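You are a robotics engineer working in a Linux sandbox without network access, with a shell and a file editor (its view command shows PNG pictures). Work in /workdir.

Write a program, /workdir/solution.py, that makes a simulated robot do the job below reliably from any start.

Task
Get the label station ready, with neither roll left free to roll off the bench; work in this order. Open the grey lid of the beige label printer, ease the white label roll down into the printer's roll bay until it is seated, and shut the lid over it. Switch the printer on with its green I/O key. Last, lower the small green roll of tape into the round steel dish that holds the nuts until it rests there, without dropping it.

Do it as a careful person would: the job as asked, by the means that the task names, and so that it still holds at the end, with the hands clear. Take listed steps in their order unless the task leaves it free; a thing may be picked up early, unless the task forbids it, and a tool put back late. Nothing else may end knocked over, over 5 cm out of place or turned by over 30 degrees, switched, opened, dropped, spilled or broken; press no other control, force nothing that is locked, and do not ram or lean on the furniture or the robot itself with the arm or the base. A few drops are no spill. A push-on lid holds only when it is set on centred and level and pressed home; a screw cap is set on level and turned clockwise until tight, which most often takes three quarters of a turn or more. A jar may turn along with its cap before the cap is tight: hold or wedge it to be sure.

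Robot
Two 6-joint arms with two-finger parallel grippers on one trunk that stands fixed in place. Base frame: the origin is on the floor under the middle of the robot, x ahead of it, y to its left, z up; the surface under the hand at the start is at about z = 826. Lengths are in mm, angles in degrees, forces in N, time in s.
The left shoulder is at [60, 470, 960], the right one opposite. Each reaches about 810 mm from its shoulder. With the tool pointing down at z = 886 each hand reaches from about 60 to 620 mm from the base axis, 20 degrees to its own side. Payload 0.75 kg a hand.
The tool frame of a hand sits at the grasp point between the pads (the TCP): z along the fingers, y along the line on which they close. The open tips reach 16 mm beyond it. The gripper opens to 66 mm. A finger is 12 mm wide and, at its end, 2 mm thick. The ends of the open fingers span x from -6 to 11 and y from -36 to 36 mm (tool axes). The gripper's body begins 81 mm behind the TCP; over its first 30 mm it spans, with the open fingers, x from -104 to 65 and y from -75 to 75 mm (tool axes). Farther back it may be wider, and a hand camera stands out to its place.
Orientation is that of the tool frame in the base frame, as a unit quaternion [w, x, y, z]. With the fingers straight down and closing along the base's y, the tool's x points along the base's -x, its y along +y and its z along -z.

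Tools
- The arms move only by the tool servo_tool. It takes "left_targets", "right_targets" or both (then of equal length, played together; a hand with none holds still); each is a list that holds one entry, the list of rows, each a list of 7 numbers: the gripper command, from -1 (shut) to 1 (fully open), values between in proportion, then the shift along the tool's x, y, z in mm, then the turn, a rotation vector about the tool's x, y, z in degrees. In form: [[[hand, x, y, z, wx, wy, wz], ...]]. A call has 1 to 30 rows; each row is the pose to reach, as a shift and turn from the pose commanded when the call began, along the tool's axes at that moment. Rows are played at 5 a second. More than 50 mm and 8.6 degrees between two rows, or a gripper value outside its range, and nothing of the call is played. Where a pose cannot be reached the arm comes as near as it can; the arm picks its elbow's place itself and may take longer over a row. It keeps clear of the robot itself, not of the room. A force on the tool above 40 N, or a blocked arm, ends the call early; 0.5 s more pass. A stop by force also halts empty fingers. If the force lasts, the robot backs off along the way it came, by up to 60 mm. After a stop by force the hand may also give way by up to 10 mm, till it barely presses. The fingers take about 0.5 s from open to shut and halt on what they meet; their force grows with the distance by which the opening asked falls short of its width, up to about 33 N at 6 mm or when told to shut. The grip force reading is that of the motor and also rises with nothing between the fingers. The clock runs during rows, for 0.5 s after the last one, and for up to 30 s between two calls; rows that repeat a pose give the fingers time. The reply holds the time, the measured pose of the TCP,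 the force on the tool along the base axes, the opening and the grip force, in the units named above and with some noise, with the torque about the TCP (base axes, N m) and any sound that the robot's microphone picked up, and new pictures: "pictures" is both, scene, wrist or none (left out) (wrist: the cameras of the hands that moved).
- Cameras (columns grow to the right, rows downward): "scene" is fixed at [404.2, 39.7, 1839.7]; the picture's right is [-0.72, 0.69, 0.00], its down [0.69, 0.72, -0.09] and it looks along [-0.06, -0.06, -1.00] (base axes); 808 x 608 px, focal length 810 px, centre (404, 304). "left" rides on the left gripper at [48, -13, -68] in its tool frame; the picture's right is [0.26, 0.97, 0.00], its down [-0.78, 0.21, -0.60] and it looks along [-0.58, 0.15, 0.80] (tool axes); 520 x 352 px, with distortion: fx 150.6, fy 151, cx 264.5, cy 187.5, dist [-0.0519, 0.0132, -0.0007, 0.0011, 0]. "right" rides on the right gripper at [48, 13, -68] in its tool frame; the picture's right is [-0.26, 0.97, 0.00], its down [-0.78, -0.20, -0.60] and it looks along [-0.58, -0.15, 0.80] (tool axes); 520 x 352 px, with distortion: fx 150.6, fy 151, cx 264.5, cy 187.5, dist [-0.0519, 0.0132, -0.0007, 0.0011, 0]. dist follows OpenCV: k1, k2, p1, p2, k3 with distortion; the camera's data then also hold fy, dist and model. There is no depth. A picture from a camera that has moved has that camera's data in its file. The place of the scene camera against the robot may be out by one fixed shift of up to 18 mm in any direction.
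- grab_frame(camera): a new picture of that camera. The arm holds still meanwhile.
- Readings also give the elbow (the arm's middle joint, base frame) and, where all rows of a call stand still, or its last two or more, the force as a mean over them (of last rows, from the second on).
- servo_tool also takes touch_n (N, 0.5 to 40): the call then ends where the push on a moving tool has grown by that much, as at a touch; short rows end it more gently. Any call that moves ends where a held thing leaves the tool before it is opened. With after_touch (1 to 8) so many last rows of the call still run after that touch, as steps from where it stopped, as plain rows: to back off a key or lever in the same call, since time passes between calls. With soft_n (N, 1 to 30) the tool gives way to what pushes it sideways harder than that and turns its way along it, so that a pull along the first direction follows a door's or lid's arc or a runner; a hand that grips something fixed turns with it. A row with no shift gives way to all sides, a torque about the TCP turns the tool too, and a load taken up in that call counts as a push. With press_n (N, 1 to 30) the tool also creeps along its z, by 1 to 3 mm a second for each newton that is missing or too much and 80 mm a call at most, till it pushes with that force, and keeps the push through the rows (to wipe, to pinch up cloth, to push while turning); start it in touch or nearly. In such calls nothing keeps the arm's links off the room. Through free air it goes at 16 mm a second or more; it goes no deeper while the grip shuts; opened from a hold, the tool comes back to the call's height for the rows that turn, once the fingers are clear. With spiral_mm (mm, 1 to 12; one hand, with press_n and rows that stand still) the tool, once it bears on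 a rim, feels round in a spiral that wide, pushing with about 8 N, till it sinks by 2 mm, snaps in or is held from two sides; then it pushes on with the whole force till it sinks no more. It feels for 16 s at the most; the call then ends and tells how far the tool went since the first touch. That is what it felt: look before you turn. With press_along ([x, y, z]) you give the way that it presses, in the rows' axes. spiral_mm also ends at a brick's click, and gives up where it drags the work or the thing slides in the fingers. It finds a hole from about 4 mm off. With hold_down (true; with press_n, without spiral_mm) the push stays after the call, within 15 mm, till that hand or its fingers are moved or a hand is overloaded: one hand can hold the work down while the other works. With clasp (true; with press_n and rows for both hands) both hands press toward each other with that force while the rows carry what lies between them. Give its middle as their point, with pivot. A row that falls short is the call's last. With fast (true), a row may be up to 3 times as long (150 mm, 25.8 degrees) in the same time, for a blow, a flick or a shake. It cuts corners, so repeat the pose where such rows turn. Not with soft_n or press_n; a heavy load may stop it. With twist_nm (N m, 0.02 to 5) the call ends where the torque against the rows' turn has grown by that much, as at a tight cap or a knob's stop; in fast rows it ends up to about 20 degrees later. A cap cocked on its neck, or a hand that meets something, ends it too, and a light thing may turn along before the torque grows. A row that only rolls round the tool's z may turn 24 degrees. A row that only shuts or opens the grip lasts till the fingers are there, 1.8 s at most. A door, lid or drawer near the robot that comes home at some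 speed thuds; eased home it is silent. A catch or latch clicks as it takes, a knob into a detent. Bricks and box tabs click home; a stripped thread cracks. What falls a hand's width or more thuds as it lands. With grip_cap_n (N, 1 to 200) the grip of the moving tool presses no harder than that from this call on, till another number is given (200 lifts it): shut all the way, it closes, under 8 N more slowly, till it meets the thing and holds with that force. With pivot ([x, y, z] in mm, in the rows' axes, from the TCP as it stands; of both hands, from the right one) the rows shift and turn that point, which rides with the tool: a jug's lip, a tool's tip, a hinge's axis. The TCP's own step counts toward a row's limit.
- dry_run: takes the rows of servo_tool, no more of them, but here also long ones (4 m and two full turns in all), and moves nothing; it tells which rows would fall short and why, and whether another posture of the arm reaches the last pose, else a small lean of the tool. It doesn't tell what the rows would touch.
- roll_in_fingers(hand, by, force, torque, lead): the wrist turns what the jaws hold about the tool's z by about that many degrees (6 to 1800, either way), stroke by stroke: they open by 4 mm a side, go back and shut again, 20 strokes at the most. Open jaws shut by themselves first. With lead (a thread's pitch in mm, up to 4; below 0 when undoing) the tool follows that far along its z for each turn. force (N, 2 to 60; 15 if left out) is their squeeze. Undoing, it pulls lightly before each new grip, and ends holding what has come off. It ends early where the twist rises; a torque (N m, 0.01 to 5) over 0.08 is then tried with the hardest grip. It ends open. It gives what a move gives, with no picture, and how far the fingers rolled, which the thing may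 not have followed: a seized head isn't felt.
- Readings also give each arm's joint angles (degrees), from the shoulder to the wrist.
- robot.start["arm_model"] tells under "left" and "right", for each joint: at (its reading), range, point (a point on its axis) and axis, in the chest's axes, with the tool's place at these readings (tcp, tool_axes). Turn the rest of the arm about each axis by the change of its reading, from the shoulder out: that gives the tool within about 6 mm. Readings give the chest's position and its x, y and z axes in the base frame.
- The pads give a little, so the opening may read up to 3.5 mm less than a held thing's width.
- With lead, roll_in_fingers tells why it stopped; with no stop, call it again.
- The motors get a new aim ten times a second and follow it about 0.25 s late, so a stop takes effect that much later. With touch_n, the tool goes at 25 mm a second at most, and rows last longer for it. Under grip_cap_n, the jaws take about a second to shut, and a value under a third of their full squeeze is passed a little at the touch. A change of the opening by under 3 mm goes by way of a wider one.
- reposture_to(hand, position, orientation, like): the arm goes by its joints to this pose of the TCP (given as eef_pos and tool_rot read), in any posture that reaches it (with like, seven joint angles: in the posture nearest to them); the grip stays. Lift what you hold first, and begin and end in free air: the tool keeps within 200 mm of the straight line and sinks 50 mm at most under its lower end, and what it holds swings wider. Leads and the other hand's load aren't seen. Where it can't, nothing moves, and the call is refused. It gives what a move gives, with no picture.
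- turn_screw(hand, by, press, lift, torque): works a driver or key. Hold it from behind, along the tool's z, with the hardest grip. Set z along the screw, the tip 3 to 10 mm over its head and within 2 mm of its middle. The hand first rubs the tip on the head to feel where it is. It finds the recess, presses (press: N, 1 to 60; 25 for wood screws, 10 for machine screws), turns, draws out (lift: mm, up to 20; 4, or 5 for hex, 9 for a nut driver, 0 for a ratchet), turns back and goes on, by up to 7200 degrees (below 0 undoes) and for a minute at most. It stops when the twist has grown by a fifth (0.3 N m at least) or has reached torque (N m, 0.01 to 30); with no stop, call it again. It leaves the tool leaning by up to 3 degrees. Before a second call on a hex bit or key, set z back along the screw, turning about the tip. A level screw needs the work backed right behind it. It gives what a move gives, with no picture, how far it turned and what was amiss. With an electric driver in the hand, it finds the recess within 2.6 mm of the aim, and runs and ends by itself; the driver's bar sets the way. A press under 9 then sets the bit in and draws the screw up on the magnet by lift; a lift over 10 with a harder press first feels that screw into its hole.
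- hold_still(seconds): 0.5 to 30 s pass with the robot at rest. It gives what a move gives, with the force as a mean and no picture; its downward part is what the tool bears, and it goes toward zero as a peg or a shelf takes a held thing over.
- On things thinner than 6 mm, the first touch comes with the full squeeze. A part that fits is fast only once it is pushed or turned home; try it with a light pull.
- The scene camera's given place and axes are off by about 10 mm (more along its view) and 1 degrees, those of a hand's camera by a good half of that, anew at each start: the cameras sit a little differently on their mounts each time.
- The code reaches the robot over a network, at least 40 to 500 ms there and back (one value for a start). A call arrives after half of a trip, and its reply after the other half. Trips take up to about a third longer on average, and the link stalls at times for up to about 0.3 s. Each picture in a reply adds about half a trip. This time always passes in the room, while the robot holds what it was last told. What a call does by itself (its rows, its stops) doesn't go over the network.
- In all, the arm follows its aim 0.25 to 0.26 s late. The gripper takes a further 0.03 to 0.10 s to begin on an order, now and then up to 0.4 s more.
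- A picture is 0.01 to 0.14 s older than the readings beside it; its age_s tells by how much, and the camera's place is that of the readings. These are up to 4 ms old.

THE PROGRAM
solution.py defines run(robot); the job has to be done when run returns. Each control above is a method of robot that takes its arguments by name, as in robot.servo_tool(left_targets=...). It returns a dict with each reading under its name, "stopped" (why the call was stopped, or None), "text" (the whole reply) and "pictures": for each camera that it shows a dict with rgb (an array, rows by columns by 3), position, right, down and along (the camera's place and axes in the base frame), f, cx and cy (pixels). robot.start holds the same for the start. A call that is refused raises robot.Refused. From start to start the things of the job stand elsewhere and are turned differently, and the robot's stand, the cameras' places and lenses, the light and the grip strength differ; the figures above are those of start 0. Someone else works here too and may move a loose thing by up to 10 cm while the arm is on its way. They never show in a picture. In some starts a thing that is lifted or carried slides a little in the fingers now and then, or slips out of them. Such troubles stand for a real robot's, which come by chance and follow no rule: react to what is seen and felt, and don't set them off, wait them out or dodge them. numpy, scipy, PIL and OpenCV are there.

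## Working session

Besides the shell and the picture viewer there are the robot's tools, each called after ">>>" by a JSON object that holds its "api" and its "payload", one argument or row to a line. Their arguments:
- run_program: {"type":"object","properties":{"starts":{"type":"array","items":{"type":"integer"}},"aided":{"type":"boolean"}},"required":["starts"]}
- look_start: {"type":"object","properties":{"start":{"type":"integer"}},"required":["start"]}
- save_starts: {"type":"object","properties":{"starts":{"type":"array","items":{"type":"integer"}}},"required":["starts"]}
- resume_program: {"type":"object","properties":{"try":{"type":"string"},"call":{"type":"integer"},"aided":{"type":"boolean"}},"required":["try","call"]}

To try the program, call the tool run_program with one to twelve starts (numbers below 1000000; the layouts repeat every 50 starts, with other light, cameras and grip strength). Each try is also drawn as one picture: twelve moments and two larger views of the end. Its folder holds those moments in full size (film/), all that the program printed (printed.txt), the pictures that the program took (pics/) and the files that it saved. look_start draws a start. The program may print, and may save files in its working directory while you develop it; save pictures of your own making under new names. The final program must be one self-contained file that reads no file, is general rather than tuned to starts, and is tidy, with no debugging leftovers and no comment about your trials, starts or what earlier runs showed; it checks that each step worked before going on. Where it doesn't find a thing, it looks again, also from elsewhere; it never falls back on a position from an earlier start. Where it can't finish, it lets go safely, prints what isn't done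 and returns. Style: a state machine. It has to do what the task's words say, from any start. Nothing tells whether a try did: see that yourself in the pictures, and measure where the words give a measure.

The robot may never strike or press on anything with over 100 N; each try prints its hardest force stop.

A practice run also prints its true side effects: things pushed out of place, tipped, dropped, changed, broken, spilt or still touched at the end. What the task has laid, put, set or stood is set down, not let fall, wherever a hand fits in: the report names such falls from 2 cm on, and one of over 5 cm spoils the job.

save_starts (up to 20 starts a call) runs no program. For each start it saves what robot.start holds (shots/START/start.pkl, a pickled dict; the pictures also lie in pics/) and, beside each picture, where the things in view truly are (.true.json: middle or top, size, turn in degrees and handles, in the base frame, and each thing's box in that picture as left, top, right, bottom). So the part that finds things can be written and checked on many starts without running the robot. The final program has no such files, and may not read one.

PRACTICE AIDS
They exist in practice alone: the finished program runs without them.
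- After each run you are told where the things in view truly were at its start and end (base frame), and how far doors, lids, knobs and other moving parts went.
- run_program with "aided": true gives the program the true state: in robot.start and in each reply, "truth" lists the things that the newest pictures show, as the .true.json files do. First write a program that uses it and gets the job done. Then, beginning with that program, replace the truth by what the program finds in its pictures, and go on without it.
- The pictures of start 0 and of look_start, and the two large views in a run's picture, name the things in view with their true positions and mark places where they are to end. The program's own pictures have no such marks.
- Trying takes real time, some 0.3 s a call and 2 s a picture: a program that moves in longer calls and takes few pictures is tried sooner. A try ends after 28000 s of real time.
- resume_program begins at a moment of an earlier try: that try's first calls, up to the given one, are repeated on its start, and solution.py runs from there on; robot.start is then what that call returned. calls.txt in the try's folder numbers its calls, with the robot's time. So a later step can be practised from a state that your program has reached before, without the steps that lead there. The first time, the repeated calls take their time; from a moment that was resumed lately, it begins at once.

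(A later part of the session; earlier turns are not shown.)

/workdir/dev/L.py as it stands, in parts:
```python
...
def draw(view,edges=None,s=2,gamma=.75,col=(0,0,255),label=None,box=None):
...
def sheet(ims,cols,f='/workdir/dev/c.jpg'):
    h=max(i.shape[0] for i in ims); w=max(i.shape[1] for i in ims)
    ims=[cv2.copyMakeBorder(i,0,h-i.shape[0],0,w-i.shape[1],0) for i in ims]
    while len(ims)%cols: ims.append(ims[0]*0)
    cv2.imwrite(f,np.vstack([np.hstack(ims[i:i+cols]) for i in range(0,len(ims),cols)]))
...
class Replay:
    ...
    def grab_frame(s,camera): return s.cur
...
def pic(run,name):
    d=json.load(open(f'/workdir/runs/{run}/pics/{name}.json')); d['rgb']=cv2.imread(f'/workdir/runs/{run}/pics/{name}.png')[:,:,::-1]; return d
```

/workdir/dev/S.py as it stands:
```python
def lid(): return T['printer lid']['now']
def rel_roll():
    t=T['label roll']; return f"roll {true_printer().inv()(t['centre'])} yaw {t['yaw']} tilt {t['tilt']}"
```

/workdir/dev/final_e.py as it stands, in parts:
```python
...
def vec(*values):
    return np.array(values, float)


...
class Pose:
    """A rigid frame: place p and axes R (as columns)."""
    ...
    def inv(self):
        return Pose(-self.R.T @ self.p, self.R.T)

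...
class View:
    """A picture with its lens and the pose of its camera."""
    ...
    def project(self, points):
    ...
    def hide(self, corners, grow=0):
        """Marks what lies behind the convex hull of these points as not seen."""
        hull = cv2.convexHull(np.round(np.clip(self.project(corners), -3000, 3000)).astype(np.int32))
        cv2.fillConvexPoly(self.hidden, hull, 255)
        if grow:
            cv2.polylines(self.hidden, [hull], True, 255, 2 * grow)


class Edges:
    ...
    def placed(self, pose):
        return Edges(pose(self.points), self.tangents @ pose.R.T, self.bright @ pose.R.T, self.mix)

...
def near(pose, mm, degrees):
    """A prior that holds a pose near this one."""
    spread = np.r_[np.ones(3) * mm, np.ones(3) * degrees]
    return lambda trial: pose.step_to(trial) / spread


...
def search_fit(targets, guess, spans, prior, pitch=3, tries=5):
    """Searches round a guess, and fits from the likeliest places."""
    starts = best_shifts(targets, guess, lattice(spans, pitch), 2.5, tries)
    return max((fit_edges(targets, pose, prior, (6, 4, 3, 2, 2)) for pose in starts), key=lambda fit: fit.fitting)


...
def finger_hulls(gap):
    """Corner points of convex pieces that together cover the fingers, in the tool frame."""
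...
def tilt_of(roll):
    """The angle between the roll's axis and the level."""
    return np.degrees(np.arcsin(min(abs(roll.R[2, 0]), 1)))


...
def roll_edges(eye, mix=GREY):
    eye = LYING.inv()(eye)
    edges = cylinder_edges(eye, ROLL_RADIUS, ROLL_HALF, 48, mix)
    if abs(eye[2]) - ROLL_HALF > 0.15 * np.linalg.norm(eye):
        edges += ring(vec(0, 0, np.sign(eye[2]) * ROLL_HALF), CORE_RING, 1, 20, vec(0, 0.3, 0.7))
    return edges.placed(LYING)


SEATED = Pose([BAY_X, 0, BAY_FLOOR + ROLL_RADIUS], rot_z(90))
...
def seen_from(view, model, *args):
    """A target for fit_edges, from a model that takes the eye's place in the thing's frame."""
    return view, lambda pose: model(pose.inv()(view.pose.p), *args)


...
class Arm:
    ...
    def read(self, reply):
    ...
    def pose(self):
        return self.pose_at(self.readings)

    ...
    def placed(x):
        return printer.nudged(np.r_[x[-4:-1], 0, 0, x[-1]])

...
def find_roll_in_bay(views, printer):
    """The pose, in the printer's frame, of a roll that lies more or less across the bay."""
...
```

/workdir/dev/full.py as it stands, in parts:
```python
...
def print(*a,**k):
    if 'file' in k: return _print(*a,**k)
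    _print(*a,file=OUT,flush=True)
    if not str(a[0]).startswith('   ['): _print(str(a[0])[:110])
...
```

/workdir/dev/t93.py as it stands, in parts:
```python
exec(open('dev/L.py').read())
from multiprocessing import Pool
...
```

View /workdir/dev/c.jpg

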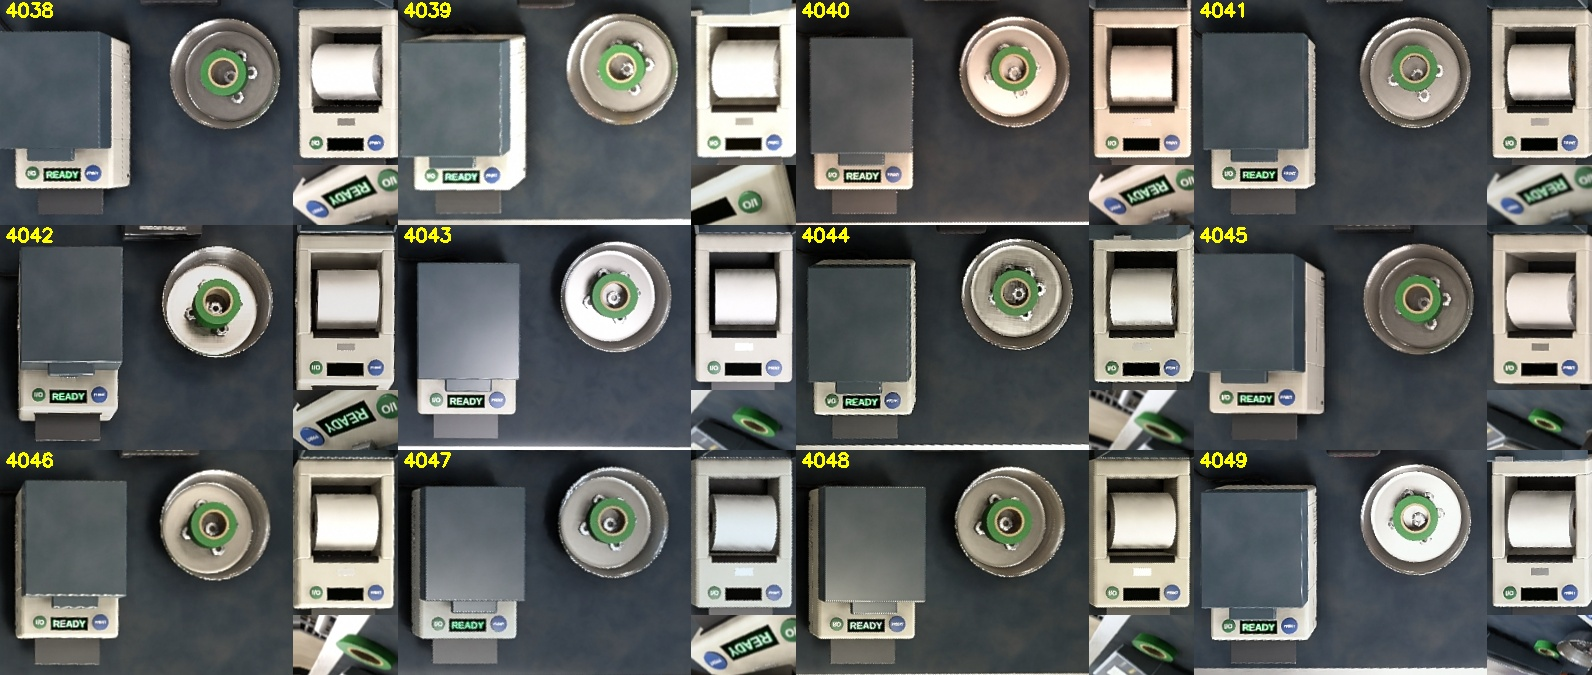

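```bash
cd /workdir && cat src/40_arm.py; grep -n "def onto_point" -A12 src/60_paths.py; grep -n "def plan_press" -A16 src/65_plans.py
```

```text
# ---------------------------------------------------------------- the arms

SHOULDER = vec(60, 470, 960)
UPPER_ARM, FOREARM, WRIST_TO_TCP, ELBOW_OFFSET = 305.9, 300.0, 199.7, 11.3
JOINT_LOW, JOINT_HIGH = vec(-175, -104, 2, -175, -105, -175), vec(175, 70, 178, 175, 126, 175)
OFFSET_SPREAD = vec(0.7, 0.4, 0.4, 2.5, 2.5, 2.5)
# A joint gives way to the arm's weight, and friction, which grows with that, keeps it short of its command.
GIVE = vec(0, 0.072, 0.032, 0.21, 0.11, 0)
SAG, FRICTION = vec(0, 0.12, 0.11, 0, 0, 0), vec(0.19, 0.52, 0.42, 0.16, 0.31, 0.21)
FRICTION_GAIN, PLAY_LIMIT = vec(0, 0.52, 0.2, 0.28, 0, 0), vec(0.15, 0.35, 0.35)
# With the elbow straighter than this, the joints' friction alone reads as a force near the arm's limit.
STRETCHED = 47.0
WIDE, SHUT = 66.0, 0.0
HOME = vec(250, 520, 1150)
NO_LOAD = np.zeros((0, 4))


class Trouble(Exception):
    """A step did not go as planned."""


def pointing(azimuth, dip, roll=0.0):
    """Axes of a tool that points this way, dipped below the level; at roll 0 its camera is underneath."""
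    return rot_z(azimuth) @ rot_y(dip - 90) @ np.diag([-1.0, 1.0, -1.0]) @ rot_z(roll)


def tool_at(point, axes, spot=vec(TIP_X, 0, TIP_Z)):
    """The tool pose that brings a spot of the tool (the finger tips, unless told) to this point."""
    return Pose(point - axes @ spot, axes)


def between(start, end, mm, degrees):
    """Evenly spaced poses after start, up to end."""
    step = start.step_to(end)
    count = int(np.ceil(max(np.linalg.norm(step[:3]) / mm, np.linalg.norm(step[3:]) / degrees, 1e-3)))
    return [start.nudged(step * (k + 1) / count) for k in range(count)]


class Arm:
    """One arm: its kinematics, its moves, and its camera. pose and joints are the true ones, that is
    the readings with the joints' zero offsets added; command is in the terms of the readings."""

    def __init__(self, robot, name):
        self.robot, self.name = robot, name
        self.side = 1 if name == "right" else -1
        self.shoulder = SHOULDER * vec(1, -self.side, 1)
        self.offsets, self.rising, self.extra_play = np.zeros(6), np.ones(6, bool), np.zeros((2, 6))
        self.clicks, self.heavy = 0, False
        self.read(robot.start)
        self.command, self.opening, self.load = self.read_pose, WIDE, NO_LOAD
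        self.home = self.postures(Pose(HOME * vec(1, -self.side, 1), pointing(0, 90)))[0]
        self.camera = self.given_camera = self.read_pose.inv() @ View(robot.start["pictures"][name]).pose

    def read(self, reply):
        self.reply = reply
        self.clicks += "click" in reply["text"]
        w, x, y, z = reply[self.name + "_tool_rot"]
        self.read_pose = Pose(reply[self.name + "_eef_pos"], Rotation.from_quat([x, y, z, w]).as_matrix())
        self.gap = reply[self.name + "_finger_gap"]
        angles = np.delete(reply[self.name + "_joint angles"], 2)
        self.readings = self.solve(self.read_pose, angles) if abs(angles[4]) > 10 else angles

    @property
    def joints(self):
        return self.readings + self.offsets

    @property
    def pose(self):
        return self.pose_at(self.readings)

    @property
    def holding(self):
        return len(self.load) > 0 and self.gap > 6

    @property
    def burden(self):
        return self.holding and self.heavy

    def pose_at(self, readings):
        return self.links(readings + self.offsets)[2]

    def links(self, joints):
        """The elbow, the wrist and the tool pose at these joint angles."""
        q = joints * vec(self.side, 1, 1, self.side, 1, self.side)
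        forearm = rot_z(q[0]) @ rot_y(q[1] + q[2])
        elbow = self.shoulder + rot_z(q[0]) @ rot_y(q[1] + ELBOW_OFFSET) @ UP * UPPER_ARM
        wrist = elbow + FOREARM * forearm[:, 2]
        axes = forearm @ rot_z(q[3]) @ rot_y(q[4]) @ rot_z(q[5])
        return elbow, wrist, Pose(wrist + WRIST_TO_TCP * axes[:, 2], axes)

    def postures(self, pose):
        """The two sets of joint angles for a pose, one for each way that the wrist can bend."""
        wrist = pose.p - WRIST_TO_TCP * pose.R[:, 2] - self.shoulder
        bend = np.arccos(np.clip((wrist @ wrist - UPPER_ARM ** 2 - FOREARM ** 2) / (2 * UPPER_ARM * FOREARM), -1, 1))
        lean = np.degrees(np.arctan2(np.hypot(*wrist[:2]), wrist[2])
                          - np.arctan2(FOREARM * np.sin(bend), UPPER_ARM + FOREARM * np.cos(bend)))
        bend = np.degrees(bend)
        hand = (rot_z(heading(wrist)) @ rot_y(lean + bend)).T @ pose.R
        q = vec(heading(wrist), lean - ELBOW_OFFSET, bend + ELBOW_OFFSET, heading(hand[:, 2]),
                np.degrees(np.arccos(np.clip(hand[2, 2], -1, 1))), 0)
        q[5] = heading((rot_z(q[3]) @ rot_y(q[4])).T @ hand[:, 0])
        q *= vec(self.side, 1, 1, self.side, 1, self.side)
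        return q, wrap(q * vec(1, 1, 1, 1, -1, 1) + vec(0, 0, 0, 180, 0, 180))

    def solve(self, pose, like):
        """The joint angles for a pose that lie nearest to these."""
        return like + min((wrap(q - like) for q in self.postures(pose)), key=lambda step: np.abs(step).sum())

    @staticmethod
    def leeway(joints):
        """Degrees to the nearest joint limit, or to a stretched elbow."""
        return min(np.min(joints - JOINT_LOW), np.min(JOINT_HIGH - joints), joints[2] - ELBOW_OFFSET - 15)

    def clearance(self, joints, gap, shapes, load=NO_LOAD):
        """The least distance from the forearm, the hand and the spheres of a load to these shapes."""
        elbow, wrist, pose = self.links(joints)
        spheres = np.vstack([hand_spheres(self.side, gap), load])
        centres = np.vstack([pose(spheres[:, :3]), np.linspace(wrist, elbow, 6)])
        radii = np.r_[spheres[:, 3], np.full(6, 48)]
        return min(np.min(shape.distance(centres) - radii) for shape in shapes)

    def margin(self, path, joints, shapes):
        """How far a path of (pose, gap), begun at these joints, stays from the joints' limits, from a
        straight wrist or elbow (in degrees) and from the shapes (mm), whichever is least."""
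        least = np.inf
        for pose, gap in path:
            joints = self.solve(pose, joints)
            least = min(least, 2 * self.leeway(joints), abs(joints[4]) - 8, 0.7 * (joints[2] - STRETCHED))
            if least < 0:
                break
            least = min(least, self.clearance(joints, gap, shapes))
        return least

    def rate(self, path, shapes):
        """The wider margin of the two ways to begin a path, and the joints for that beginning."""
        rated = [(self.margin(path, joints, shapes), joints) for joints in self.postures(path[0][0])]
        return max(rated, key=lambda r: min(r[0], 15) - 0.01 * np.abs(r[1] - self.joints).sum())

    def moved_to(self, joints, point):
        """These joint angles with the wrist's kept and the others changed so that the TCP is at this point."""
        joints = joints.copy()
        for _ in range(12):
            joints[:3] += 0.7 * (self.postures(Pose(point, self.links(joints)[2].R))[0] - joints)[:3]
        return joints

    def route(self, goal, shapes):
        """Joint angles to pass through on a clear way to the goal. A load is carried straight and low."""
        ends = [self.joints, goal]
        room = [self.clearance(q, self.gap, shapes, self.load) for q in ends]

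        def clear(a, b):
            for q in np.linspace(a, b, int(np.abs(b - a).max() / 3) + 2):
                needed = min([22] + [r - 4 + np.abs(q - end).max() / 2 for r, end in zip(room, ends)])
                if self.leeway(q) < 0 or self.clearance(q, self.gap, shapes, self.load) < needed:
                    return False
            return True

        places = np.array([self.links(q)[2].p for q in ends])
        count = int(np.abs(goal - self.joints).max() / 55) + 2
        level_routes = [[self.moved_to(q, vec(x, y, places[:, 2].max() + rise))
                         for q, (x, y, _) in zip(np.linspace(*ends, count), np.linspace(*places, count))]
                        for rise in (0, 25, 55, 100, 160)]
        routes = level_routes + [[]] if len(self.load) else [[]] + level_routes
        detours = np.random.default_rng(0).normal(size=(400, 2, 6)) * np.linspace(5, 30, 400)[:, None, None]
        routes += [list(ends + detour) for detour in detours]
        for route in routes:
            if all(clear(a, b) for a, b in zip([self.joints] + route, route + [goal])):
                return [q for q in route if min(np.abs(q - end).max() for end in ends) > 1] + [goal]
        raise Trouble(f"the {self.name} arm has no clear way")

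    def play(self, joints):
        """How far each joint will rest from its command."""
        def height(angles):
            elbow, wrist, tool = self.links(angles)
            return elbow[2] + 1.1 * wrist[2] + 0.55 * (1 + self.burden) * tool.p[2]

        sag = GIVE * (height(joints) - np.array([height(joints + step) for step in np.eye(6)]))
        friction = FRICTION + FRICTION_GAIN * np.abs(sag)
        return SAG + sag + np.where(self.rising, self.extra_play[1] - friction, self.extra_play[0] + friction)

    def aim(self, joints):
        """The joint angles to command so that the arm truly gets to these."""
        return joints - self.offsets - self.play(joints)

    def follow(self, *targets, pace=25.0, free=True, **options):
        """Moves straight through the targets: poses, or pairs of a pose and an opening of the fingers.

        pace is the length of a row. free says that nothing touches the hand, so that the joints' play
        can be learnt from where it ends. Returns why it stopped early, or None."""
        last, joints, turning_point, rows = self.pose, self.joints, self.joints, []
        for target in targets:
            goal, opening = target if isinstance(target, tuple) else (target, self.opening)
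            poses = between(last, goal, pace, min(pace / 2, 6))
            for pose, gap in zip(poses, np.linspace(self.opening, opening, len(poses) + 1)[1:]):
                before, joints = joints, self.solve(pose, joints)
                if self.leeway(joints) < 0:
                    raise Trouble(f"the {self.name} arm cannot reach there")
                back = np.where(self.rising, turning_point - joints, joints - turning_point)
                self.rising = self.rising ^ (back > 0.08)
                turning_point = np.where((back > 0.08) | (back < 0), joints, turning_point)
                if not rows and pace < 10:
                    rows.append((self.links(self.aim(before))[2], self.opening))
                rows.append((self.links(self.aim(joints))[2], gap))
            last, self.opening = goal, opening
        started = self.joints
        stopped = self.play_rows(rows, options)
        if free and not stopped:
            self.learn_play(started)
        return stopped

    def play_rows(self, rows, options):
        steps = []
        for pose, gap in rows:
            steps += [(p, gap) for p in between(steps[-1][0] if steps else self.command, pose, 48, 8.3)]
        for first in range(0, len(steps), 30):
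            chunk, origin = steps[first:first + 30], self.command.inv()
            table = [[gap / WIDE * 2 - 1, *origin(pose.p), *rotvec(origin.R @ pose.R)] for pose, gap in chunk]
            targets = {self.name + "_targets": [np.round(table, 4).tolist()]}
            self.read(self.robot.servo_tool(**targets, **options))
            if self.reply["stopped"]:
                self.command = self.read_pose
                return self.reply["stopped"]
            self.command = chunk[-1][0]
        return None

    def learn_play(self, started):
        surprise = self.readings - self.solve(self.command, self.readings) - self.play(self.joints)
        for joint in np.flatnonzero(np.abs(self.joints - started)[:3] > 0.15):
            extra = self.extra_play[int(self.rising[joint])]
            extra[joint] = np.clip(extra[joint] + 0.5 * surprise[joint], -PLAY_LIMIT[joint], PLAY_LIMIT[joint])

    def go(self, *targets, **options):
        """As follow, where an early stop is a trouble."""
        stopped = self.follow(*targets, **options)
        if stopped:
            raise Trouble(f"the {self.name} arm stopped: {stopped}")

    def work(self, path, pace):
        """Follows a path of (pose, gap) in touch with a thing, and goes on where that slides off a finger."""
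        for _ in range(4):
            stopped = self.follow(*path, pace=pace, free=False)
            if not stopped:
                return
            if "left the tool" not in stopped:
                break
            misses = [np.linalg.norm(self.pose.step_to(pose)) + abs(gap - self.gap) for pose, gap in path]
            path = path[int(np.argmin(misses)):]
        raise Trouble(f"the {self.name} arm stopped: {stopped}")

    def settle(self, pose, within=1.5):
        """Goes to a pose and corrects until it is there."""
        for _ in range(3):
            miss = self.pose.step_to(pose)
            if np.linalg.norm(miss[:3]) < within and np.linalg.norm(miss[3:]) < 1:
                return
            self.go(pose, pace=np.clip(np.linalg.norm(miss[:3]) / 2, 6, 20))

    def grip(self, opening, wait=2, **options):
        """Moves the fingers alone."""
        self.opening = opening
        return self.play_rows([(self.command, opening)] * wait, options)

    def swing(self, joints):
        """Goes to these joint angles by turning the joints."""
        self.rising = joints > self.joints
        aim = self.aim(joints)
        pose = self.links(aim)[2]
        x, y, z, w = Rotation.from_matrix(pose.R).as_quat().tolist()
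        try:
            self.read(self.robot.reposture_to(hand=self.name, position=pose.p.tolist(), orientation=[w, x, y, z],
                                              like=np.insert(aim, 2, 0).tolist()))
        except self.robot.Refused as refusal:
            if np.abs(joints - self.joints).max() < 30:
                raise Trouble(f"the {self.name} arm refused: {refusal}") from refusal
            self.swing((self.joints + joints) / 2)
            return self.swing(joints)
        self.command = self.read_pose if self.reply["stopped"] else pose
        if self.reply["stopped"]:
            raise Trouble(f"the {self.name} arm stopped: {self.reply['stopped']}")

    def travel(self, goal, shapes):
        """Goes round the shapes to these joint angles; gently where it bears a load or reaches far out."""
        for end in self.route(goal, shapes):
            way = np.linspace(self.joints, end, int(np.abs(end - self.joints).max() / 3) + 2)[1:]
            for gentle, part in groupby(way, lambda q: abs(q[4]) > 15 and (self.holding or q[2] < STRETCHED + 28)):
                part = list(part)
                if gentle and self.joints[4] * np.sign(part[0][4]) > 10:
                    self.go(*(self.links(q)[2] for q in part), pace=20)
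                else:
                    self.swing(part[-1])

    def park(self, shapes):
        if np.abs(self.joints - self.home).max() > 8:
            self.travel(self.home, shapes)

    def calibrate(self, pictures):
        """Finds from the fingers in these pictures where the hand's camera truly sits."""
        fingers = find_fingers(pictures, self.given_camera, self.gap)
        if not fingers:
            raise Trouble(f"the {self.name} hand's camera does not make out its fingers")
        self.camera = fingers.inv() @ self.given_camera

    def picture(self):
        return self.robot.grab_frame(camera=self.name)["pictures"][self.name]

    def view(self, picture, readings):
        """A picture of the hand's camera, placed by the joints' readings, with the fingers masked."""
        pose = self.pose_at(readings)
        view = View(picture, pose @ self.camera)
        for hull in finger_hulls(self.gap):
            view.hide(pose(hull), 3)
        return view

    def look(self):
        return self.view(self.picture(), self.readings)


def calibrate_arms(arms, sightings, printer):
    """Finds the joints' zero offsets from sightings of the printer in different postures.

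    A sighting holds the arm, its readings, the printer's pose in the tool frame, and the fit's firmness.
    Returns the printer's pose."""
    spread = np.r_[np.tile(OFFSET_SPREAD, len(arms)), 100, 100, 1, 30]
    noise = np.diag([1, 1, 1, 0.1, 0.1, 0.1])
    weights = [np.linalg.cholesky(np.linalg.inv(np.linalg.inv(s[3] + 1e-3 * np.eye(6)) + noise)).T for s in sightings]

    def placed(x):
        return printer.nudged(np.r_[x[-4:-1], 0, 0, x[-1]])

    def misfits(x):
        offsets = dict(zip(arms, x[:-4].reshape(-1, 6)))
        return [placed(x).step_to(arm.links(readings + offsets[arm])[2] @ seen) for arm, readings, seen, _ in sightings]

    solution = least_squares(lambda x: np.concatenate([w @ m for w, m in zip(weights, misfits(x))] + [x / spread]),
                             np.zeros(len(spread)), loss="soft_l1", f_scale=2).x
    for arm, offsets in zip(arms, solution[:-4].reshape(-1, 6)):
        arm.offsets = offsets
    return placed(solution)
133:def onto_point(point, axes):
134-    """Shut fingers over a point, close over it, and on it with their lowest corner."""
135-    corner = vec(TIP_X, 0, TIP_Z) - 3 * np.r_[unit(axes[2, :2]), 0]
136-    return [(tool_at(point + height * UP, axes, corner), SHUT) for height in (40, 8, 0)]
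137-
138-
139-TAPE_GAP, TAPE_WIDE = 16.5, 34.0
140-OVER_DISH = 48.0
141-
142-
143-def onto_tape(tape, axes, hand):
144-    """From a stand-off, one finger goes into the tape's hole and one beside it, and they close on its wall.
145-    hand is 1 where the tape's middle is to lie towards the tool's +y, else -1."""
105:def plan_press(world, arm, point):
106-    plans = []
107-    for azimuth, dip, twist in product(range(-80, 1, 20), (55, 65, 75, 85), (-90, 0, 90)):
108-        axes = pointing(azimuth, dip, twist)
109-        plans.append((abs(dip - 75) / 10 + abs(twist) / 90, arm, onto_point(point, axes), axes))
110-    return choose(plans, world.shapes("printer", "roll"))
111-
112-
113-def plan_dish(world, arm, held):
114-    """The way to set the held tape level on the nuts."""
115-    plans = []
116-    for yaw in range(-180, 180, 15):
117-        pose = Pose(world.dish(RESTING_TAPE), rot_z(yaw)) @ held.inv()
118-        turning = np.linalg.norm(rotvec(pose.R @ arm.pose.R.T))
119-        plans.append((turning / 15, arm, [(pose.shifted(rise * UP), TAPE_WIDE) for rise in (OVER_DISH, 0)], yaw))
120-    return choose(plans, world.shapes("dish", "tape"))
121-
```

```bash
cd /workdir && ls runs/053_start4040/pics | grep png | tr '\n' ' '; echo; ls runs/053_start4048/pics | grep png | tr '\n' ' '; echo; cat > solution.py <<'E'
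def run(robot):
    s=robot.start
    print(s['text'][:900])
    for c in ('left','scene','right'): robot.grab_frame(camera=c)
E
cat dev/mk.sh; cat dev/full.py
```

```text
000_left.png 000_right.png 000_scene.png 007_scene.png 011_left.png 014_left.png 025_left.png 029_left.png 031_left.png 038_right.png 043_right.png 048_right.png 051_right.png 060_right.png 063_scene.png 064_scene.png 074_left.png 077_left.png 082_left.png 088_scene.png 093_left.png 095_left.png 097_left.png 103_left.png 110_left.png 117_left.png 124_left.png 130_left.png 136_left.png 141_scene.png 147_left.png 153_left.png 162_scene.png 165_left.png 172_left.png 175_scene.png 179_right.png 181_right.png 183_right.png 188_right.png 191_right.png 200_scene.png 
000_left.png 000_right.png 000_scene.png 005_scene.png 009_left.png 012_left.png 015_left.png 018_left.png 020_left.png 025_right.png 028_right.png 031_right.png 034_right.png 036_right.png 039_scene.png 040_scene.png 050_left.png 052_left.png 062_scene.png 066_left.png 068_left.png 071_left.png 074_scene.png 081_left.png 084_left.png 089_left.png 095_scene.png 100_left.png 102_left.png 104_left.png 110_left.png 118_left.png 125_left.png 127_left.png 129_scene.png 137_left.png 143_left.png 152_scene.png 155_left.png 162_left.png 165_scene.png 169_right.png 171_right.png 173_right.png 178_right.png 183_right.png 190_scene.png 
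#!/bin/sh
cd /workdir; cat src/[0-8]*.py dev/H.py dev/S.py "$@" > solution.py; python3 -c "import solution"
# full run with diagnostics (truth only for logging)
OUT=open('diag.txt','w')
def say(*a): print(*a,file=OUT,flush=True)
_print=print
def print(*a,**k):
    if 'file' in k: return _print(*a,**k)
    _print(*a,file=OUT,flush=True)
    if not str(a[0]).startswith('   ['): _print(str(a[0])[:110])
def tr(name):
    t=T.get(name); return None if t is None else np.array(t['centre'])
def status():
    if not T: return ''
    o=f"lid {lid()}"
    if 'label roll' in T: o+=' '+rel_roll()
    if 'insulating tape' in T: t=T['insulating tape']; o+=f" tape {t['centre']} {t['tilt']}"
    return o
SEQ=[]
def wrap_state(n):
    f=getattr(Job,n)
    def g(self):
        say(f'== {n} [{len(LOG)-1}] t{self.robot.t:.0f}',status()); SEQ.append(n); return f(self)
    g.__name__=n; setattr(Job,n,g)
for n in 'find_station review check_lid open_lid shut_lid fetch_roll shove_roll lay_roll seat_roll check_bay press_roll switch_on fetch_tape set_tape recover put_back give_up'.split(): wrap_state(n)
_best_of=best_of; LAST=[None]
def best_of(fits,p,sh):
    f=max(fits,key=lambda x:x.fitting/max(x.tried,p),default=Fit(Pose())); LAST[0]=f; return _best_of(fits,p,sh)
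def fs(): f=LAST[0]; return f'{f.fitting}/{f.tried}'
def wrapf(n,after):
    f=globals()[n]
    def g(*a,**k):
        r=f(*a,**k)
        try: after(r,*a,**k)
        except Exception as e: say('diag error',n,repr(e))
        return r
    globals()[n]=g
def rerr(p): return '' if p is None or 'label roll' not in T else roll_err(p)
def terr(p): return '' if p is None or 'insulating tape' not in T else p.p-tr('insulating tape')
wrapf('roll_near',lambda r,v,k:(say('  roll_near',fs(),r and k.step_to(r),'err',rerr(r)),snap('roll',v,(LAST[0].pose,roll_edges))))
wrapf('tape_near',lambda r,v,k:(say('  tape_near',fs(),r and k.step_to(r),'err',terr(r)),snap('tape',v,(LAST[0].pose,tape_edges))))
wrapf('held_near',lambda r,a,v,h,m,*x:(say('  held',fs(),'change',h.step_to(r),'err',rerr(a.pose@r) if m is roll_edges else terr(a.pose@r),'gap',a.gap),snap('held',v,(a.pose@r,m))))
wrapf('dish_near',lambda r,v,k:(say('  dish_near',fs(),k.p,k.step_to(LAST[0].pose)),snap('dish',v,(LAST[0].pose,dish_edges),(k,dish_edges))))
wrapf('find_roll',lambda r,v,p:say('  find_roll',fs(),r and r.p,rerr(r)))
wrapf('find_tape',lambda r,v:say('  find_tape',fs(),r and r.p,terr(r)))
wrapf('find_dish',lambda r,v:say('  find_dish',fs(),r and r.p))
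wrapf('lid_near',lambda r,v,p,e:say('  lid near',r,'expected',e,'true',lid() if T else ''))
_lak=lid_as_known
wrapf('lid_as_known',lambda r,v,p,e:say('  lid as known',r,e,'true',lid() if T else ''))
wrapf('lid_shares',lambda r,v,p,a:len(v)>1 and say('  shares best',a[r.argmax()],'true',lid(),' '.join(str(int(100*x)) for x in r[::2])))
wrapf('printer_near',lambda r,v,k,l:say('  printer_near',r and k.step_to(r),"err",r and true_printer().step_to(r) if T else ""))
wrapf('find_roll_in_bay',lambda r,v,p:(say('  in bay',fs(),r and r.p,r and r.R[:,0]*57.3,status()),[snap(f'bay{i}',x,(LAST[0].pose,roll_edges)) for i,x in enumerate(v)]))
wrapf('display_lit',lambda r,v,p:say('  lit',r,int(np.sum(((c:=patch(v,p@Pose([-1.5,0,-.7]),(5,20)))[:,1]>70)&(greenness(c)>15)))))
wrapf('tape_in_dish',lambda r,v,d:say('  tape in dish',r))
wrapf('plan_pinch',lambda r,w,a,p:p is w.roll and say('  pinch',r[1][0].name,'az',round(heading(r[1][1].R[:,0])),'dip',r[1][2],r[0]))
wrapf('plan_shove',lambda r,w,a:say('  shove',r[1][0].name,r[1][1][:,2],r[1][2:],r[0]))
_work=Arm.work
def work(self,path,pace):
    _work(self,path,pace); say(f'  work [{len(LOG)-1}] miss',path[-1][0].step_to(self.pose),'gap',self.gap,status())
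Arm.work=work
def run(robot):
    robot=Spy(robot); t=time.process_time()
    try: Job(robot).run()
    finally:
        say('END',status()); save(); _print(' '.join(s for s in SEQ if s!='review'),f'cpu {time.process_time()-t:.0f}')
```

>>> {"api": "resume_program", "payload": {
  "try": "053_start4039",
  "call": 149
}}

```text
start 4039: the program ran to its end; ended at 358 s after 3 calls; force stops 0; side effects: none; picture: runs/054_start4039/film.png
truly, at the start (base frame, mm): printer lid middle [457.0, 95.0, 928.0], turned to -0.0 degrees (shut 0.0, open 105.0); label roll middle [293.0, -127.0, 864.0], turned 23.0 degrees; printer power key middle [355.0, 135.0, 901.0], slid to -0.0 (shut 0.0, open 2.0); insulating tape middle [383.0, -274.0, 835.0], turned 111.0 degrees; parts dish top [490.0, -110.0, 840.0], turned -90.0 degrees; print key middle [355.0, 55.0, 901.0], slid to -0.0 (shut 0.0, open 2.0); label printer middle [417.0, 95.0, 864.0], turned -90.0 degrees; nut middle [460.0, -122.0, 844.0], turned 25.0 degrees; nut middle [482.0, -80.0, 844.0], turned -21.0 degrees; nut middle [488.0, -113.0, 844.0], turned 2.0 degrees; nut middle [494.0, -141.0, 844.0], turned -90.0 degrees; steel parts dish middle [490.0, -110.0, 847.0], turned -90.0 degrees; nut middle [516.0, -126.0, 844.0], turned -67.0 degrees; nut middle [520.0, -99.0, 844.0], turned -44.0 degrees; label printer plug middle [585.0, 263.0, 906.0], turned 0.0 degrees
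truly, at the end (base frame, mm): printer lid middle [457.0, 95.0, 928.0], turned to -0.0 degrees (shut 0.0, open 105.0); printer's roll bay top [457.0, 95.0, 838.0], turned -90.0 degrees; printer power key middle [355.0, 135.0, 901.0], slid to -0.0 (shut 0.0, open 2.0); insulating tape middle [383.0, -274.0, 835.0], turned 111.0 degrees; parts dish top [490.0, -110.0, 840.0], turned -90.0 degrees; print key middle [355.0, 55.0, 901.0], slid to -0.0 (shut 0.0, open 2.0); label printer middle [417.0, 95.0, 864.0], turned -90.0 degrees; label printer cord middle [559.0, 187.0, 836.0]; label printer plug middle [585.0, 263.0, 906.0], turned 0.0 degrees; nut middle [482.0, -80.0, 844.0], turned -21.0 degrees; nut middle [460.0, -122.0, 844.0], turned 25.0 degrees; scale power key middle [322.0, -560.0, 869.0], slid to -0.0 (shut 0.0, open 2.0); steel parts dish middle [490.0, -110.0, 847.0], turned -90.0 degrees; nut middle [488.0, -113.0, 844.0], turned 2.0 degrees; nut middle [520.0, -99.0, 844.0], turned -44.0 degrees; tare key middle [322.0, -600.0, 869.0], slid to -0.0 (shut 0.0, open 2.0)
truly, parts that move: printer lid turns from 0 (shut) to 105 (open) degrees: -0 at the start, -0 to 93.5 on the way, -0 at the end; printer power key slides from 0 (shut) to 2 (open) mm: -0 at the start, -0 to -0 on the way, -0 at the end; print key slides from 0 (shut) to 2 (open) mm: -0 at the start, -0 to -0 on the way, -0 at the end; scale power key slides from 0 (shut) to 2 (open) mm: -0 at the start, -0 to -0 on the way, -0 at the end; tare key slides from 0 (shut) to 2 (open) mm: -0 at the start, -0 to -0 on the way, -0 at the end; left bench drawer slides from 0 (shut) to 360 (open) mm: 0 at the start, 0 to 0 on the way, 0 at the end
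t: 357.3
left_eef_pos: [353.0, 131.8, 927.8]
left_tool_rot: [0.217, 0.366, 0.903, -0.055]
left_force: [8.6, -11.5, -1.4]
left_ft_torque: [0.19, 0.14, 0.03]
left_finger_gap: 0.0
left_finger_force: 21.5
left_joint angles: [52.1, 7.6, 0.0, 110.6, -11.3, 37.3, 15.4]
left_elbow: [122.6, 392.2, 1249.3]
right_eef_pos: [249.3, -523.6, 1149.7]
right_tool_rot: [0.006, 0.013, 1.0, -0.016]
right_force: [0.0, 0.3, 0.7]
right_ft_torque: [0.01, -0.05, -0.02]
right_finger_gap: 65.9
right_finger_force: 0.1
right_joint angles: [-14.2, -28.5, 0.0, 99.6, -1.7, 107.9, -13.3]
right_elbow: [-29.7, -447.8, 1254.5]
left joints allow a turn about the tool's z of: [190.0, -160.0]
chest position: [0.0, 0.1, 960.0]
chest axes: [[1.0, 0.0, 0.0], [0.0, 1.0, 0.0], [0.0, 0.0, 1.0]]
```

>>> {"api": "resume_program", "payload": {
  "try": "053_start4039",
  "call": 150
}}

```text
start 4039: the program ran to its end; ended at 359 s after 3 calls; force stops 0; side effects: printer power is still touched; picture: runs/055_start4039/film.png
truly, at the start (base frame, mm): printer lid middle [457.0, 95.0, 928.0], turned to -0.0 degrees (shut 0.0, open 105.0); label roll middle [293.0, -127.0, 864.0], turned 23.0 degrees; printer power key middle [355.0, 135.0, 901.0], slid to -0.0 (shut 0.0, open 2.0); insulating tape middle [383.0, -274.0, 835.0], turned 111.0 degrees; parts dish top [490.0, -110.0, 840.0], turned -90.0 degrees; print key middle [355.0, 55.0, 901.0], slid to -0.0 (shut 0.0, open 2.0); label printer middle [417.0, 95.0, 864.0], turned -90.0 degrees; nut middle [460.0, -122.0, 844.0], turned 25.0 degrees; nut middle [482.0, -80.0, 844.0], turned -21.0 degrees; nut middle [488.0, -113.0, 844.0], turned 2.0 degrees; nut middle [494.0, -141.0, 844.0], turned -90.0 degrees; steel parts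 dish middle [490.0, -110.0, 847.0], turned -90.0 degrees; nut middle [516.0, -126.0, 844.0], turned -67.0 degrees; nut middle [520.0, -99.0, 844.0], turned -44.0 degrees; label printer plug middle [585.0, 263.0, 906.0], turned 0.0 degrees
truly, at the end (base frame, mm): printer lid middle [457.0, 95.0, 928.0], turned to -0.0 degrees (shut 0.0, open 105.0); printer's roll bay top [457.0, 95.0, 838.0], turned -90.0 degrees; printer power key middle [355.0, 135.0, 900.0], slid to 1.5 (shut 0.0, open 2.0); insulating tape middle [383.0, -274.0, 835.0], turned 111.0 degrees; parts dish top [490.0, -110.0, 840.0], turned -90.0 degrees; print key middle [355.0, 55.0, 901.0], slid to -0.0 (shut 0.0, open 2.0); label printer middle [417.0, 95.0, 864.0], turned -90.0 degrees; label printer cord middle [559.0, 187.0, 836.0]; label printer plug middle [585.0, 263.0, 906.0], turned 0.0 degrees; nut middle [482.0, -80.0, 844.0], turned -21.0 degrees; nut middle [460.0, -122.0, 844.0], turned 25.0 degrees; steel parts dish middle [490.0, -110.0, 847.0], turned -90.0 degrees; nut middle [488.0, -113.0, 844.0], turned 2.0 degrees; scale power key middle [322.0, -560.0, 869.0], slid to -0.0 (shut 0.0, open 2.0); nut middle [520.0, -99.0, 844.0], turned -44.0 degrees; tare key middle [322.0, -600.0, 869.0], slid to -0.0 (shut 0.0, open 2.0)
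truly, parts that move: printer lid turns from 0 (shut) to 105 (open) degrees: -0 at the start, -0 to -0 on the way, -0 at the end; printer power key slides from 0 (shut) to 2 (open) mm: -0 at the start, -0 to 1.5 on the way, 1.5 at the end; print key slides from 0 (shut) to 2 (open) mm: -0 at the start, -0 to -0 on the way, -0 at the end; scale power key slides from 0 (shut) to 2 (open) mm: -0 at the start, -0 to -0 on the way, -0 at the end; tare key slides from 0 (shut) to 2 (open) mm: -0 at the start, -0 to -0 on the way, -0 at the end
t: 358.8
left_eef_pos: [353.6, 130.9, 920.2]
left_tool_rot: [0.218, 0.368, 0.902, -0.056]
left_force: [0.7, -2.8, 15.1]
left_ft_torque: [0.37, 0.41, 0.08]
left_finger_gap: 0.0
left_finger_force: 21.5
left_joint angles: [52.1, 8.4, 0.0, 111.2, -11.6, 35.8, 15.6]
left_elbow: [124.6, 389.2, 1248.3]
right_eef_pos: [249.3, -523.6, 1149.8]
right_tool_rot: [0.006, 0.013, 1.0, -0.016]
right_force: [0.0, 0.3, 0.7]
right_ft_torque: [0.01, -0.05, -0.02]
right_finger_gap: 65.9
right_finger_force: 0.1
right_joint angles: [-14.2, -28.5, 0.0, 99.6, -1.7, 107.9, -13.3]
right_elbow: [-29.7, -447.8, 1254.5]
left joints allow a turn about the tool's z of: [190.0, -160.0]
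chest position: [-0.3, 0.2, 960.0]
chest axes: [[1.0, 0.0, 0.0003], [0.0, 1.0, -0.0001], [-0.0003, 0.0001, 1.0]]
heard: click
```

```bash
cd /workdir && cat src/*.py > solution.py && ls runs/054_start4039/pics runs/055_start4039/pics | tr '\n' ' '; python - <<'E'
import cv2,glob,numpy as np
ims=[]
for r in ('054','055'):
    l=cv2.imread(sorted(glob.glob(f'runs/{r}_start4039/pics/*left.png'))[-1])
    ims.append(cv2.resize(l[100:260,170:370],None,fx=4,fy=4,interpolation=cv2.INTER_CUBIC))
cv2.imwrite('dev/c.jpg',np.hstack(ims))
E
```

```text
runs/054_start4039/pics: 183_left.json 183_left.png 184_scene.json 184_scene.png 185_right.json 185_right.png  runs/055_start4039/pics: 185_left.json 185_left.png 186_scene.json 186_scene.png 187_right.json 187_right.png 
```

View /workdir/dev/c.jpg

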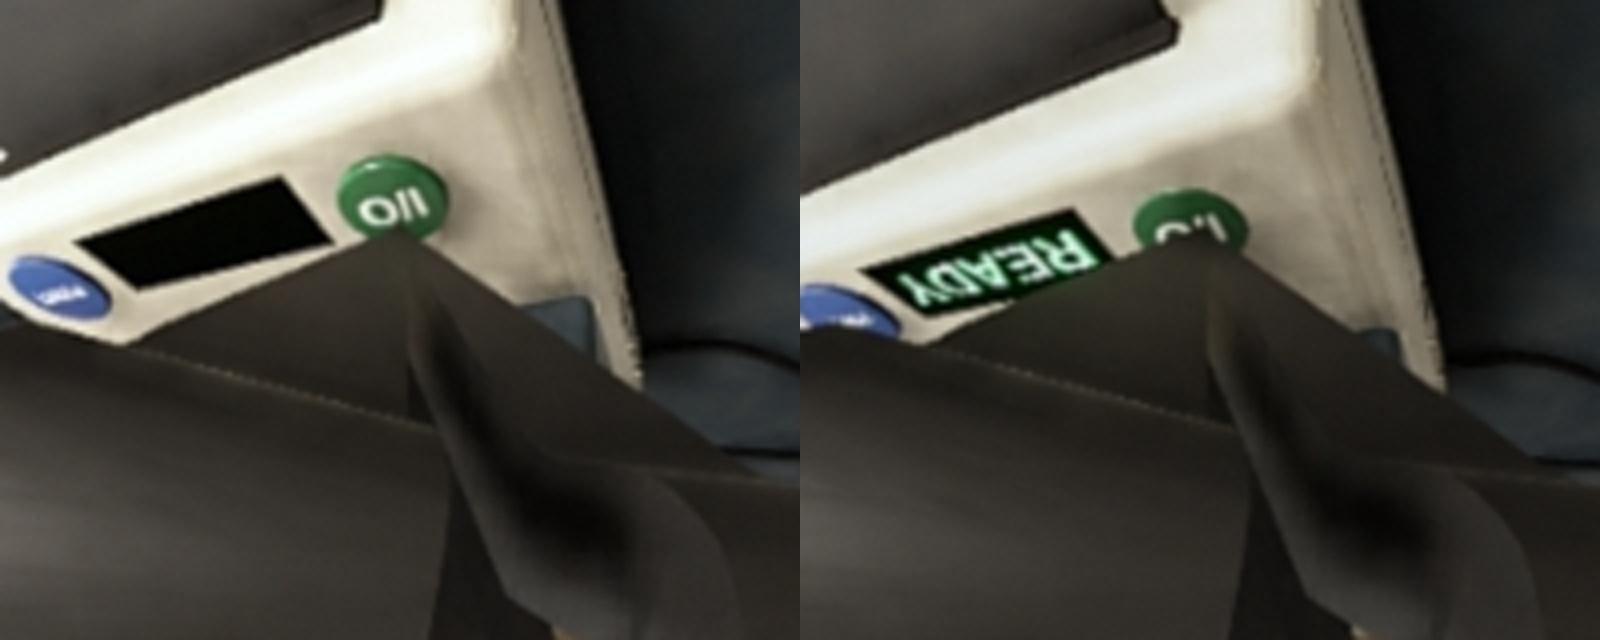

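```bash
cd /workdir && python - <<'E'
exec(open('dev/L.py').read())
ims=[]
for n in ['103_left','110_left','117_left','124_left','130_left','136_left']:
    im=cv2.imread(f'runs/053_start4040/pics/{n}.png'); cv2.putText(im,n,(5,16),0,.6,(0,255,255),2); ims.append(im)
sheet(ims,3)
E
grep -n "def find_roll_in_bay" -A26 src/45_find.py; grep -n "def into_bay" -B3 -A40 src/60_paths.py
```

```text
171:def find_roll_in_bay(views, printer):
172-    """The pose, in the printer's frame, of a roll that lies more or less across the bay."""
173-    targets = [(view, lambda pose, eye=view.pose.p: roll_in_bay_edges(pose.inv()(eye), pose.inv() @ printer))
174-               for view in views]
175-    guesses = [printer @ SEATED.shifted(abs(tilt) * 0.7 * UP) @ Pose(R=rot_y(tilt)) for tilt in range(-45, 46, 15)]
176-    fits = [search_fit(targets, guess, (15, 9, 6), near(guess, 10, vec(6, 1, 6)), tries=2) for guess in guesses]
177-    roll = best_of(fits, 50, 0.5)
178-    return roll and printer.inv() @ roll
179-
180-
181-def tape_in_dish(view, dish):
182-    return fit_standing(view, Pose(dish(RESTING_TAPE)), 39, tape_edges, rise=6).good(30, 0.5)
183-
184-
185-def display_lit(view, printer):
186-    colours = patch(view, printer @ Pose([-1.5, 0, -0.7]), (5, 20))
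187-    return np.sum((colours[:, 1] > 70) & (greenness(colours) > 15)) > 25
109-    return pose.shifted(UP * (RIM_ROOM - back[np.abs(back[:, 1] + 56 * arm.side) < 9, 2].min()))
110-
111-
112:def into_bay(arm, held):
113-    """In the printer's frame, the hand that holds the roll as deep in the bay as it can: crosswise, with
114-    its far end tilted down."""
115-    roll = Pose([BAY_X - 7, 3 * arm.side, 0], rot_z(90 * arm.side) @ rot_y(BAY_TILT))
116-    return on_rim(arm, roll @ held.inv(), PINCH_GAP)
117-
118-
119-def letting_down(arm, start):
120-    """In the printer's frame: the fingers open, and the lower one dips over the wall and draws out of the
121-    core, so that the roll slides down it."""
122-    tip = start(vec(TIP_X - 1, arm.side * PINCH_GAP / 2, TIP_Z))
123-    dipped = pointing(90 * arm.side, 30, -90 * arm.side)
124-    stages = [(start.R, 0, PINCH_GAP), (start.R, 0, PINCH_GAP + 5)]
125-    stages += [(turn(share * rotvec(dipped @ start.R.T)) @ start.R, 3 * share, PINCH_GAP + 5 + 22 * share)
126-               for share in (0.25, 0.5, 0.75, 1)]
127-    stages += [(pointing(90 * arm.side, dip, -90 * arm.side), drawn, WIDE)
128-               for dip, drawn in ((38, 5), (46, 8), (54, 12), (60, 16), (60, 20), (58, 27))]
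129-    poses = [lower_tip_at(arm, vec(tip[0], tip[1] - drawn * arm.side, 0), axes, gap) for axes, drawn, gap in stages]
130-    return [(on_rim(arm, pose, gap), gap) for pose, gap in poses]
131-
132-
133-def onto_point(point, axes):
134-    """Shut fingers over a point, close over it, and on it with their lowest corner."""
135-    corner = vec(TIP_X, 0, TIP_Z) - 3 * np.r_[unit(axes[2, :2]), 0]
136-    return [(tool_at(point + height * UP, axes, corner), SHUT) for height in (40, 8, 0)]
137-
138-
139-TAPE_GAP, TAPE_WIDE = 16.5, 34.0
140-OVER_DISH = 48.0
141-
142-
143-def onto_tape(tape, axes, hand):
144-    """From a stand-off, one finger goes into the tape's hole and one beside it, and they close on its wall.
145-    hand is 1 where the tape's middle is to lie towards the tool's +y, else -1."""
146-    outward, ahead = -hand * axes[:, 1], axes[:, 2] * vec(1, 1, 0)
147-    stops = [(21, 85, TAPE_WIDE), (21, 50, TAPE_WIDE), (21, TAPE_HALF + 12, TAPE_WIDE),
148-             (21, -3, TAPE_WIDE), (22.3, -3, TAPE_GAP + 3)]
149-    return [(tool_at(tape.p + radius * outward + height * UP + 6 * ahead, axes), gap) for radius, height, gap in stops]
```

View /workdir/dev/c.jpg

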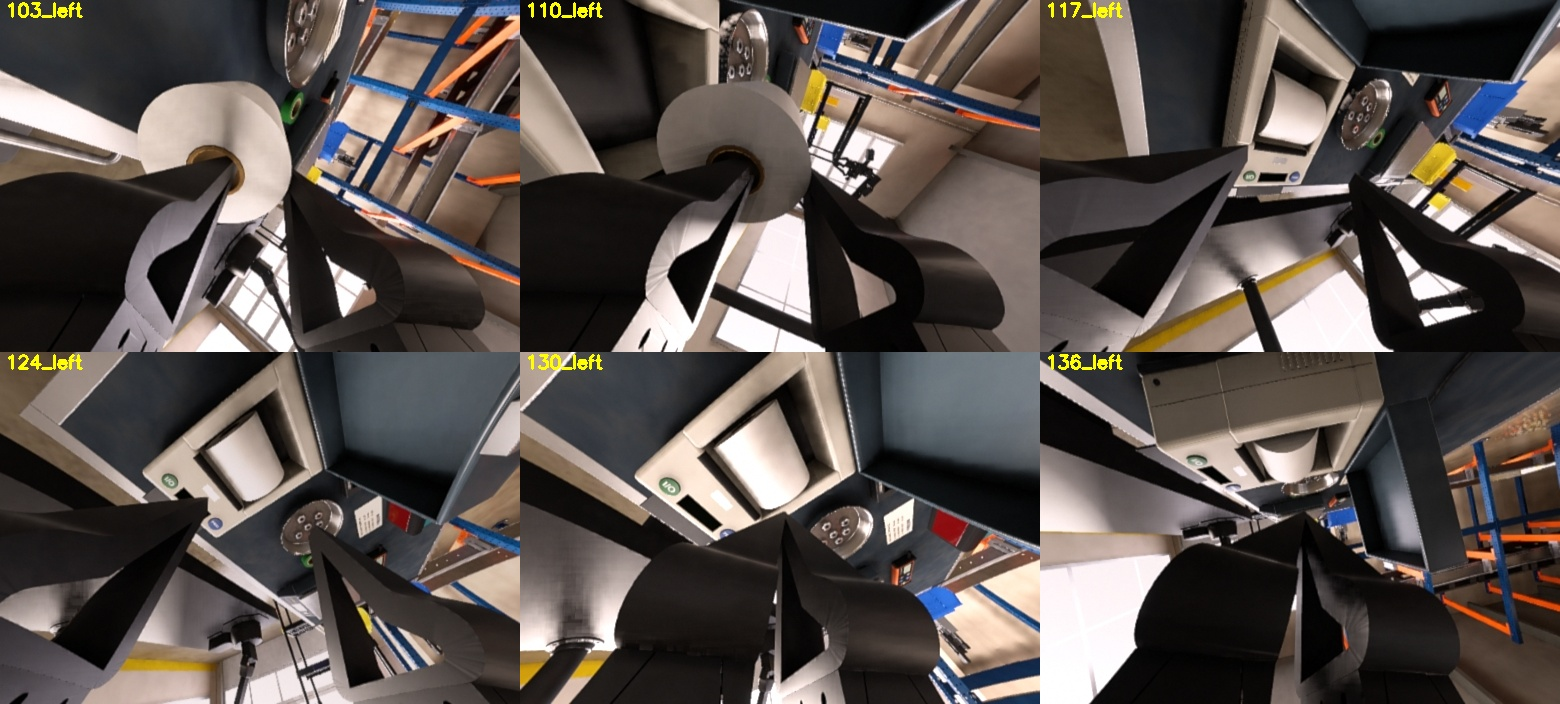

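```bash
cd /workdir && cat > /tmp/m.py <<'E'
exec(open('dev/L.py').read())
CAM=Pose(vec(48,-13,-68),Rotation.from_matrix(np.array([[0.26,0.97,0],[-.78,.21,-.6],[-.58,.15,.8]]).T).as_matrix())
def hv(run,n,gap):
    v=View(pic(run,n)); t=v.pose@CAM.inv()
    for h in finger_hulls(gap): v.hide(t(h),6)
    return v
def locate(v,P0,lid):
    f=search_fit([seen_from(v,printer_edges,lid)],P0,(36,36,36),near(P0,30,6),3,8)
    return search_fit([seen_from(v,printer_edges,lid)],f.pose,(6,6,6),near(f.pose,30,6),2,8)
E
cat /tmp/m.py > dev/U.py; python - <<'E'
exec(open('dev/U.py').read())
run='053_start4040'; P0=Pose([355,95,903])
ims=[]
for names,gap in ((('117_left','124_left'),66),(('130_left','136_left'),0)):
    vs=[]
    for n in names:
        v=hv(run,n,gap); f=locate(v,P0,94); print(n,f.fitting,f.tried); v.pose=P0@f.pose.inv()@v.pose; vs.append(v)
    r=find_roll_in_bay(vs,P0); print(r.p,tilt_of(r),r.R[:,0],SEATED.p)
    for v in vs:
        c=v.project(P0(SEATED.p)); ims.append(draw(v,[roll_edges((P0@r).inv()(v.pose.p)).placed(P0@r)],3,box=(c[0]-65,c[1]-65,c[0]+65,c[1]+65)))
sheet(ims,4)
E
```

```text
117_left 187 225
124_left 189 274
[ 92.29   1.57 -25.57] 0.1941304441022029 [0. 1. 0.] [103.   0. -27.]
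130_left 152 209
136_left 166 226
[ 92.48   6.88 -24.49] 0.116946301601607 [-0.  1.  0.] [103.   0. -27.]
```

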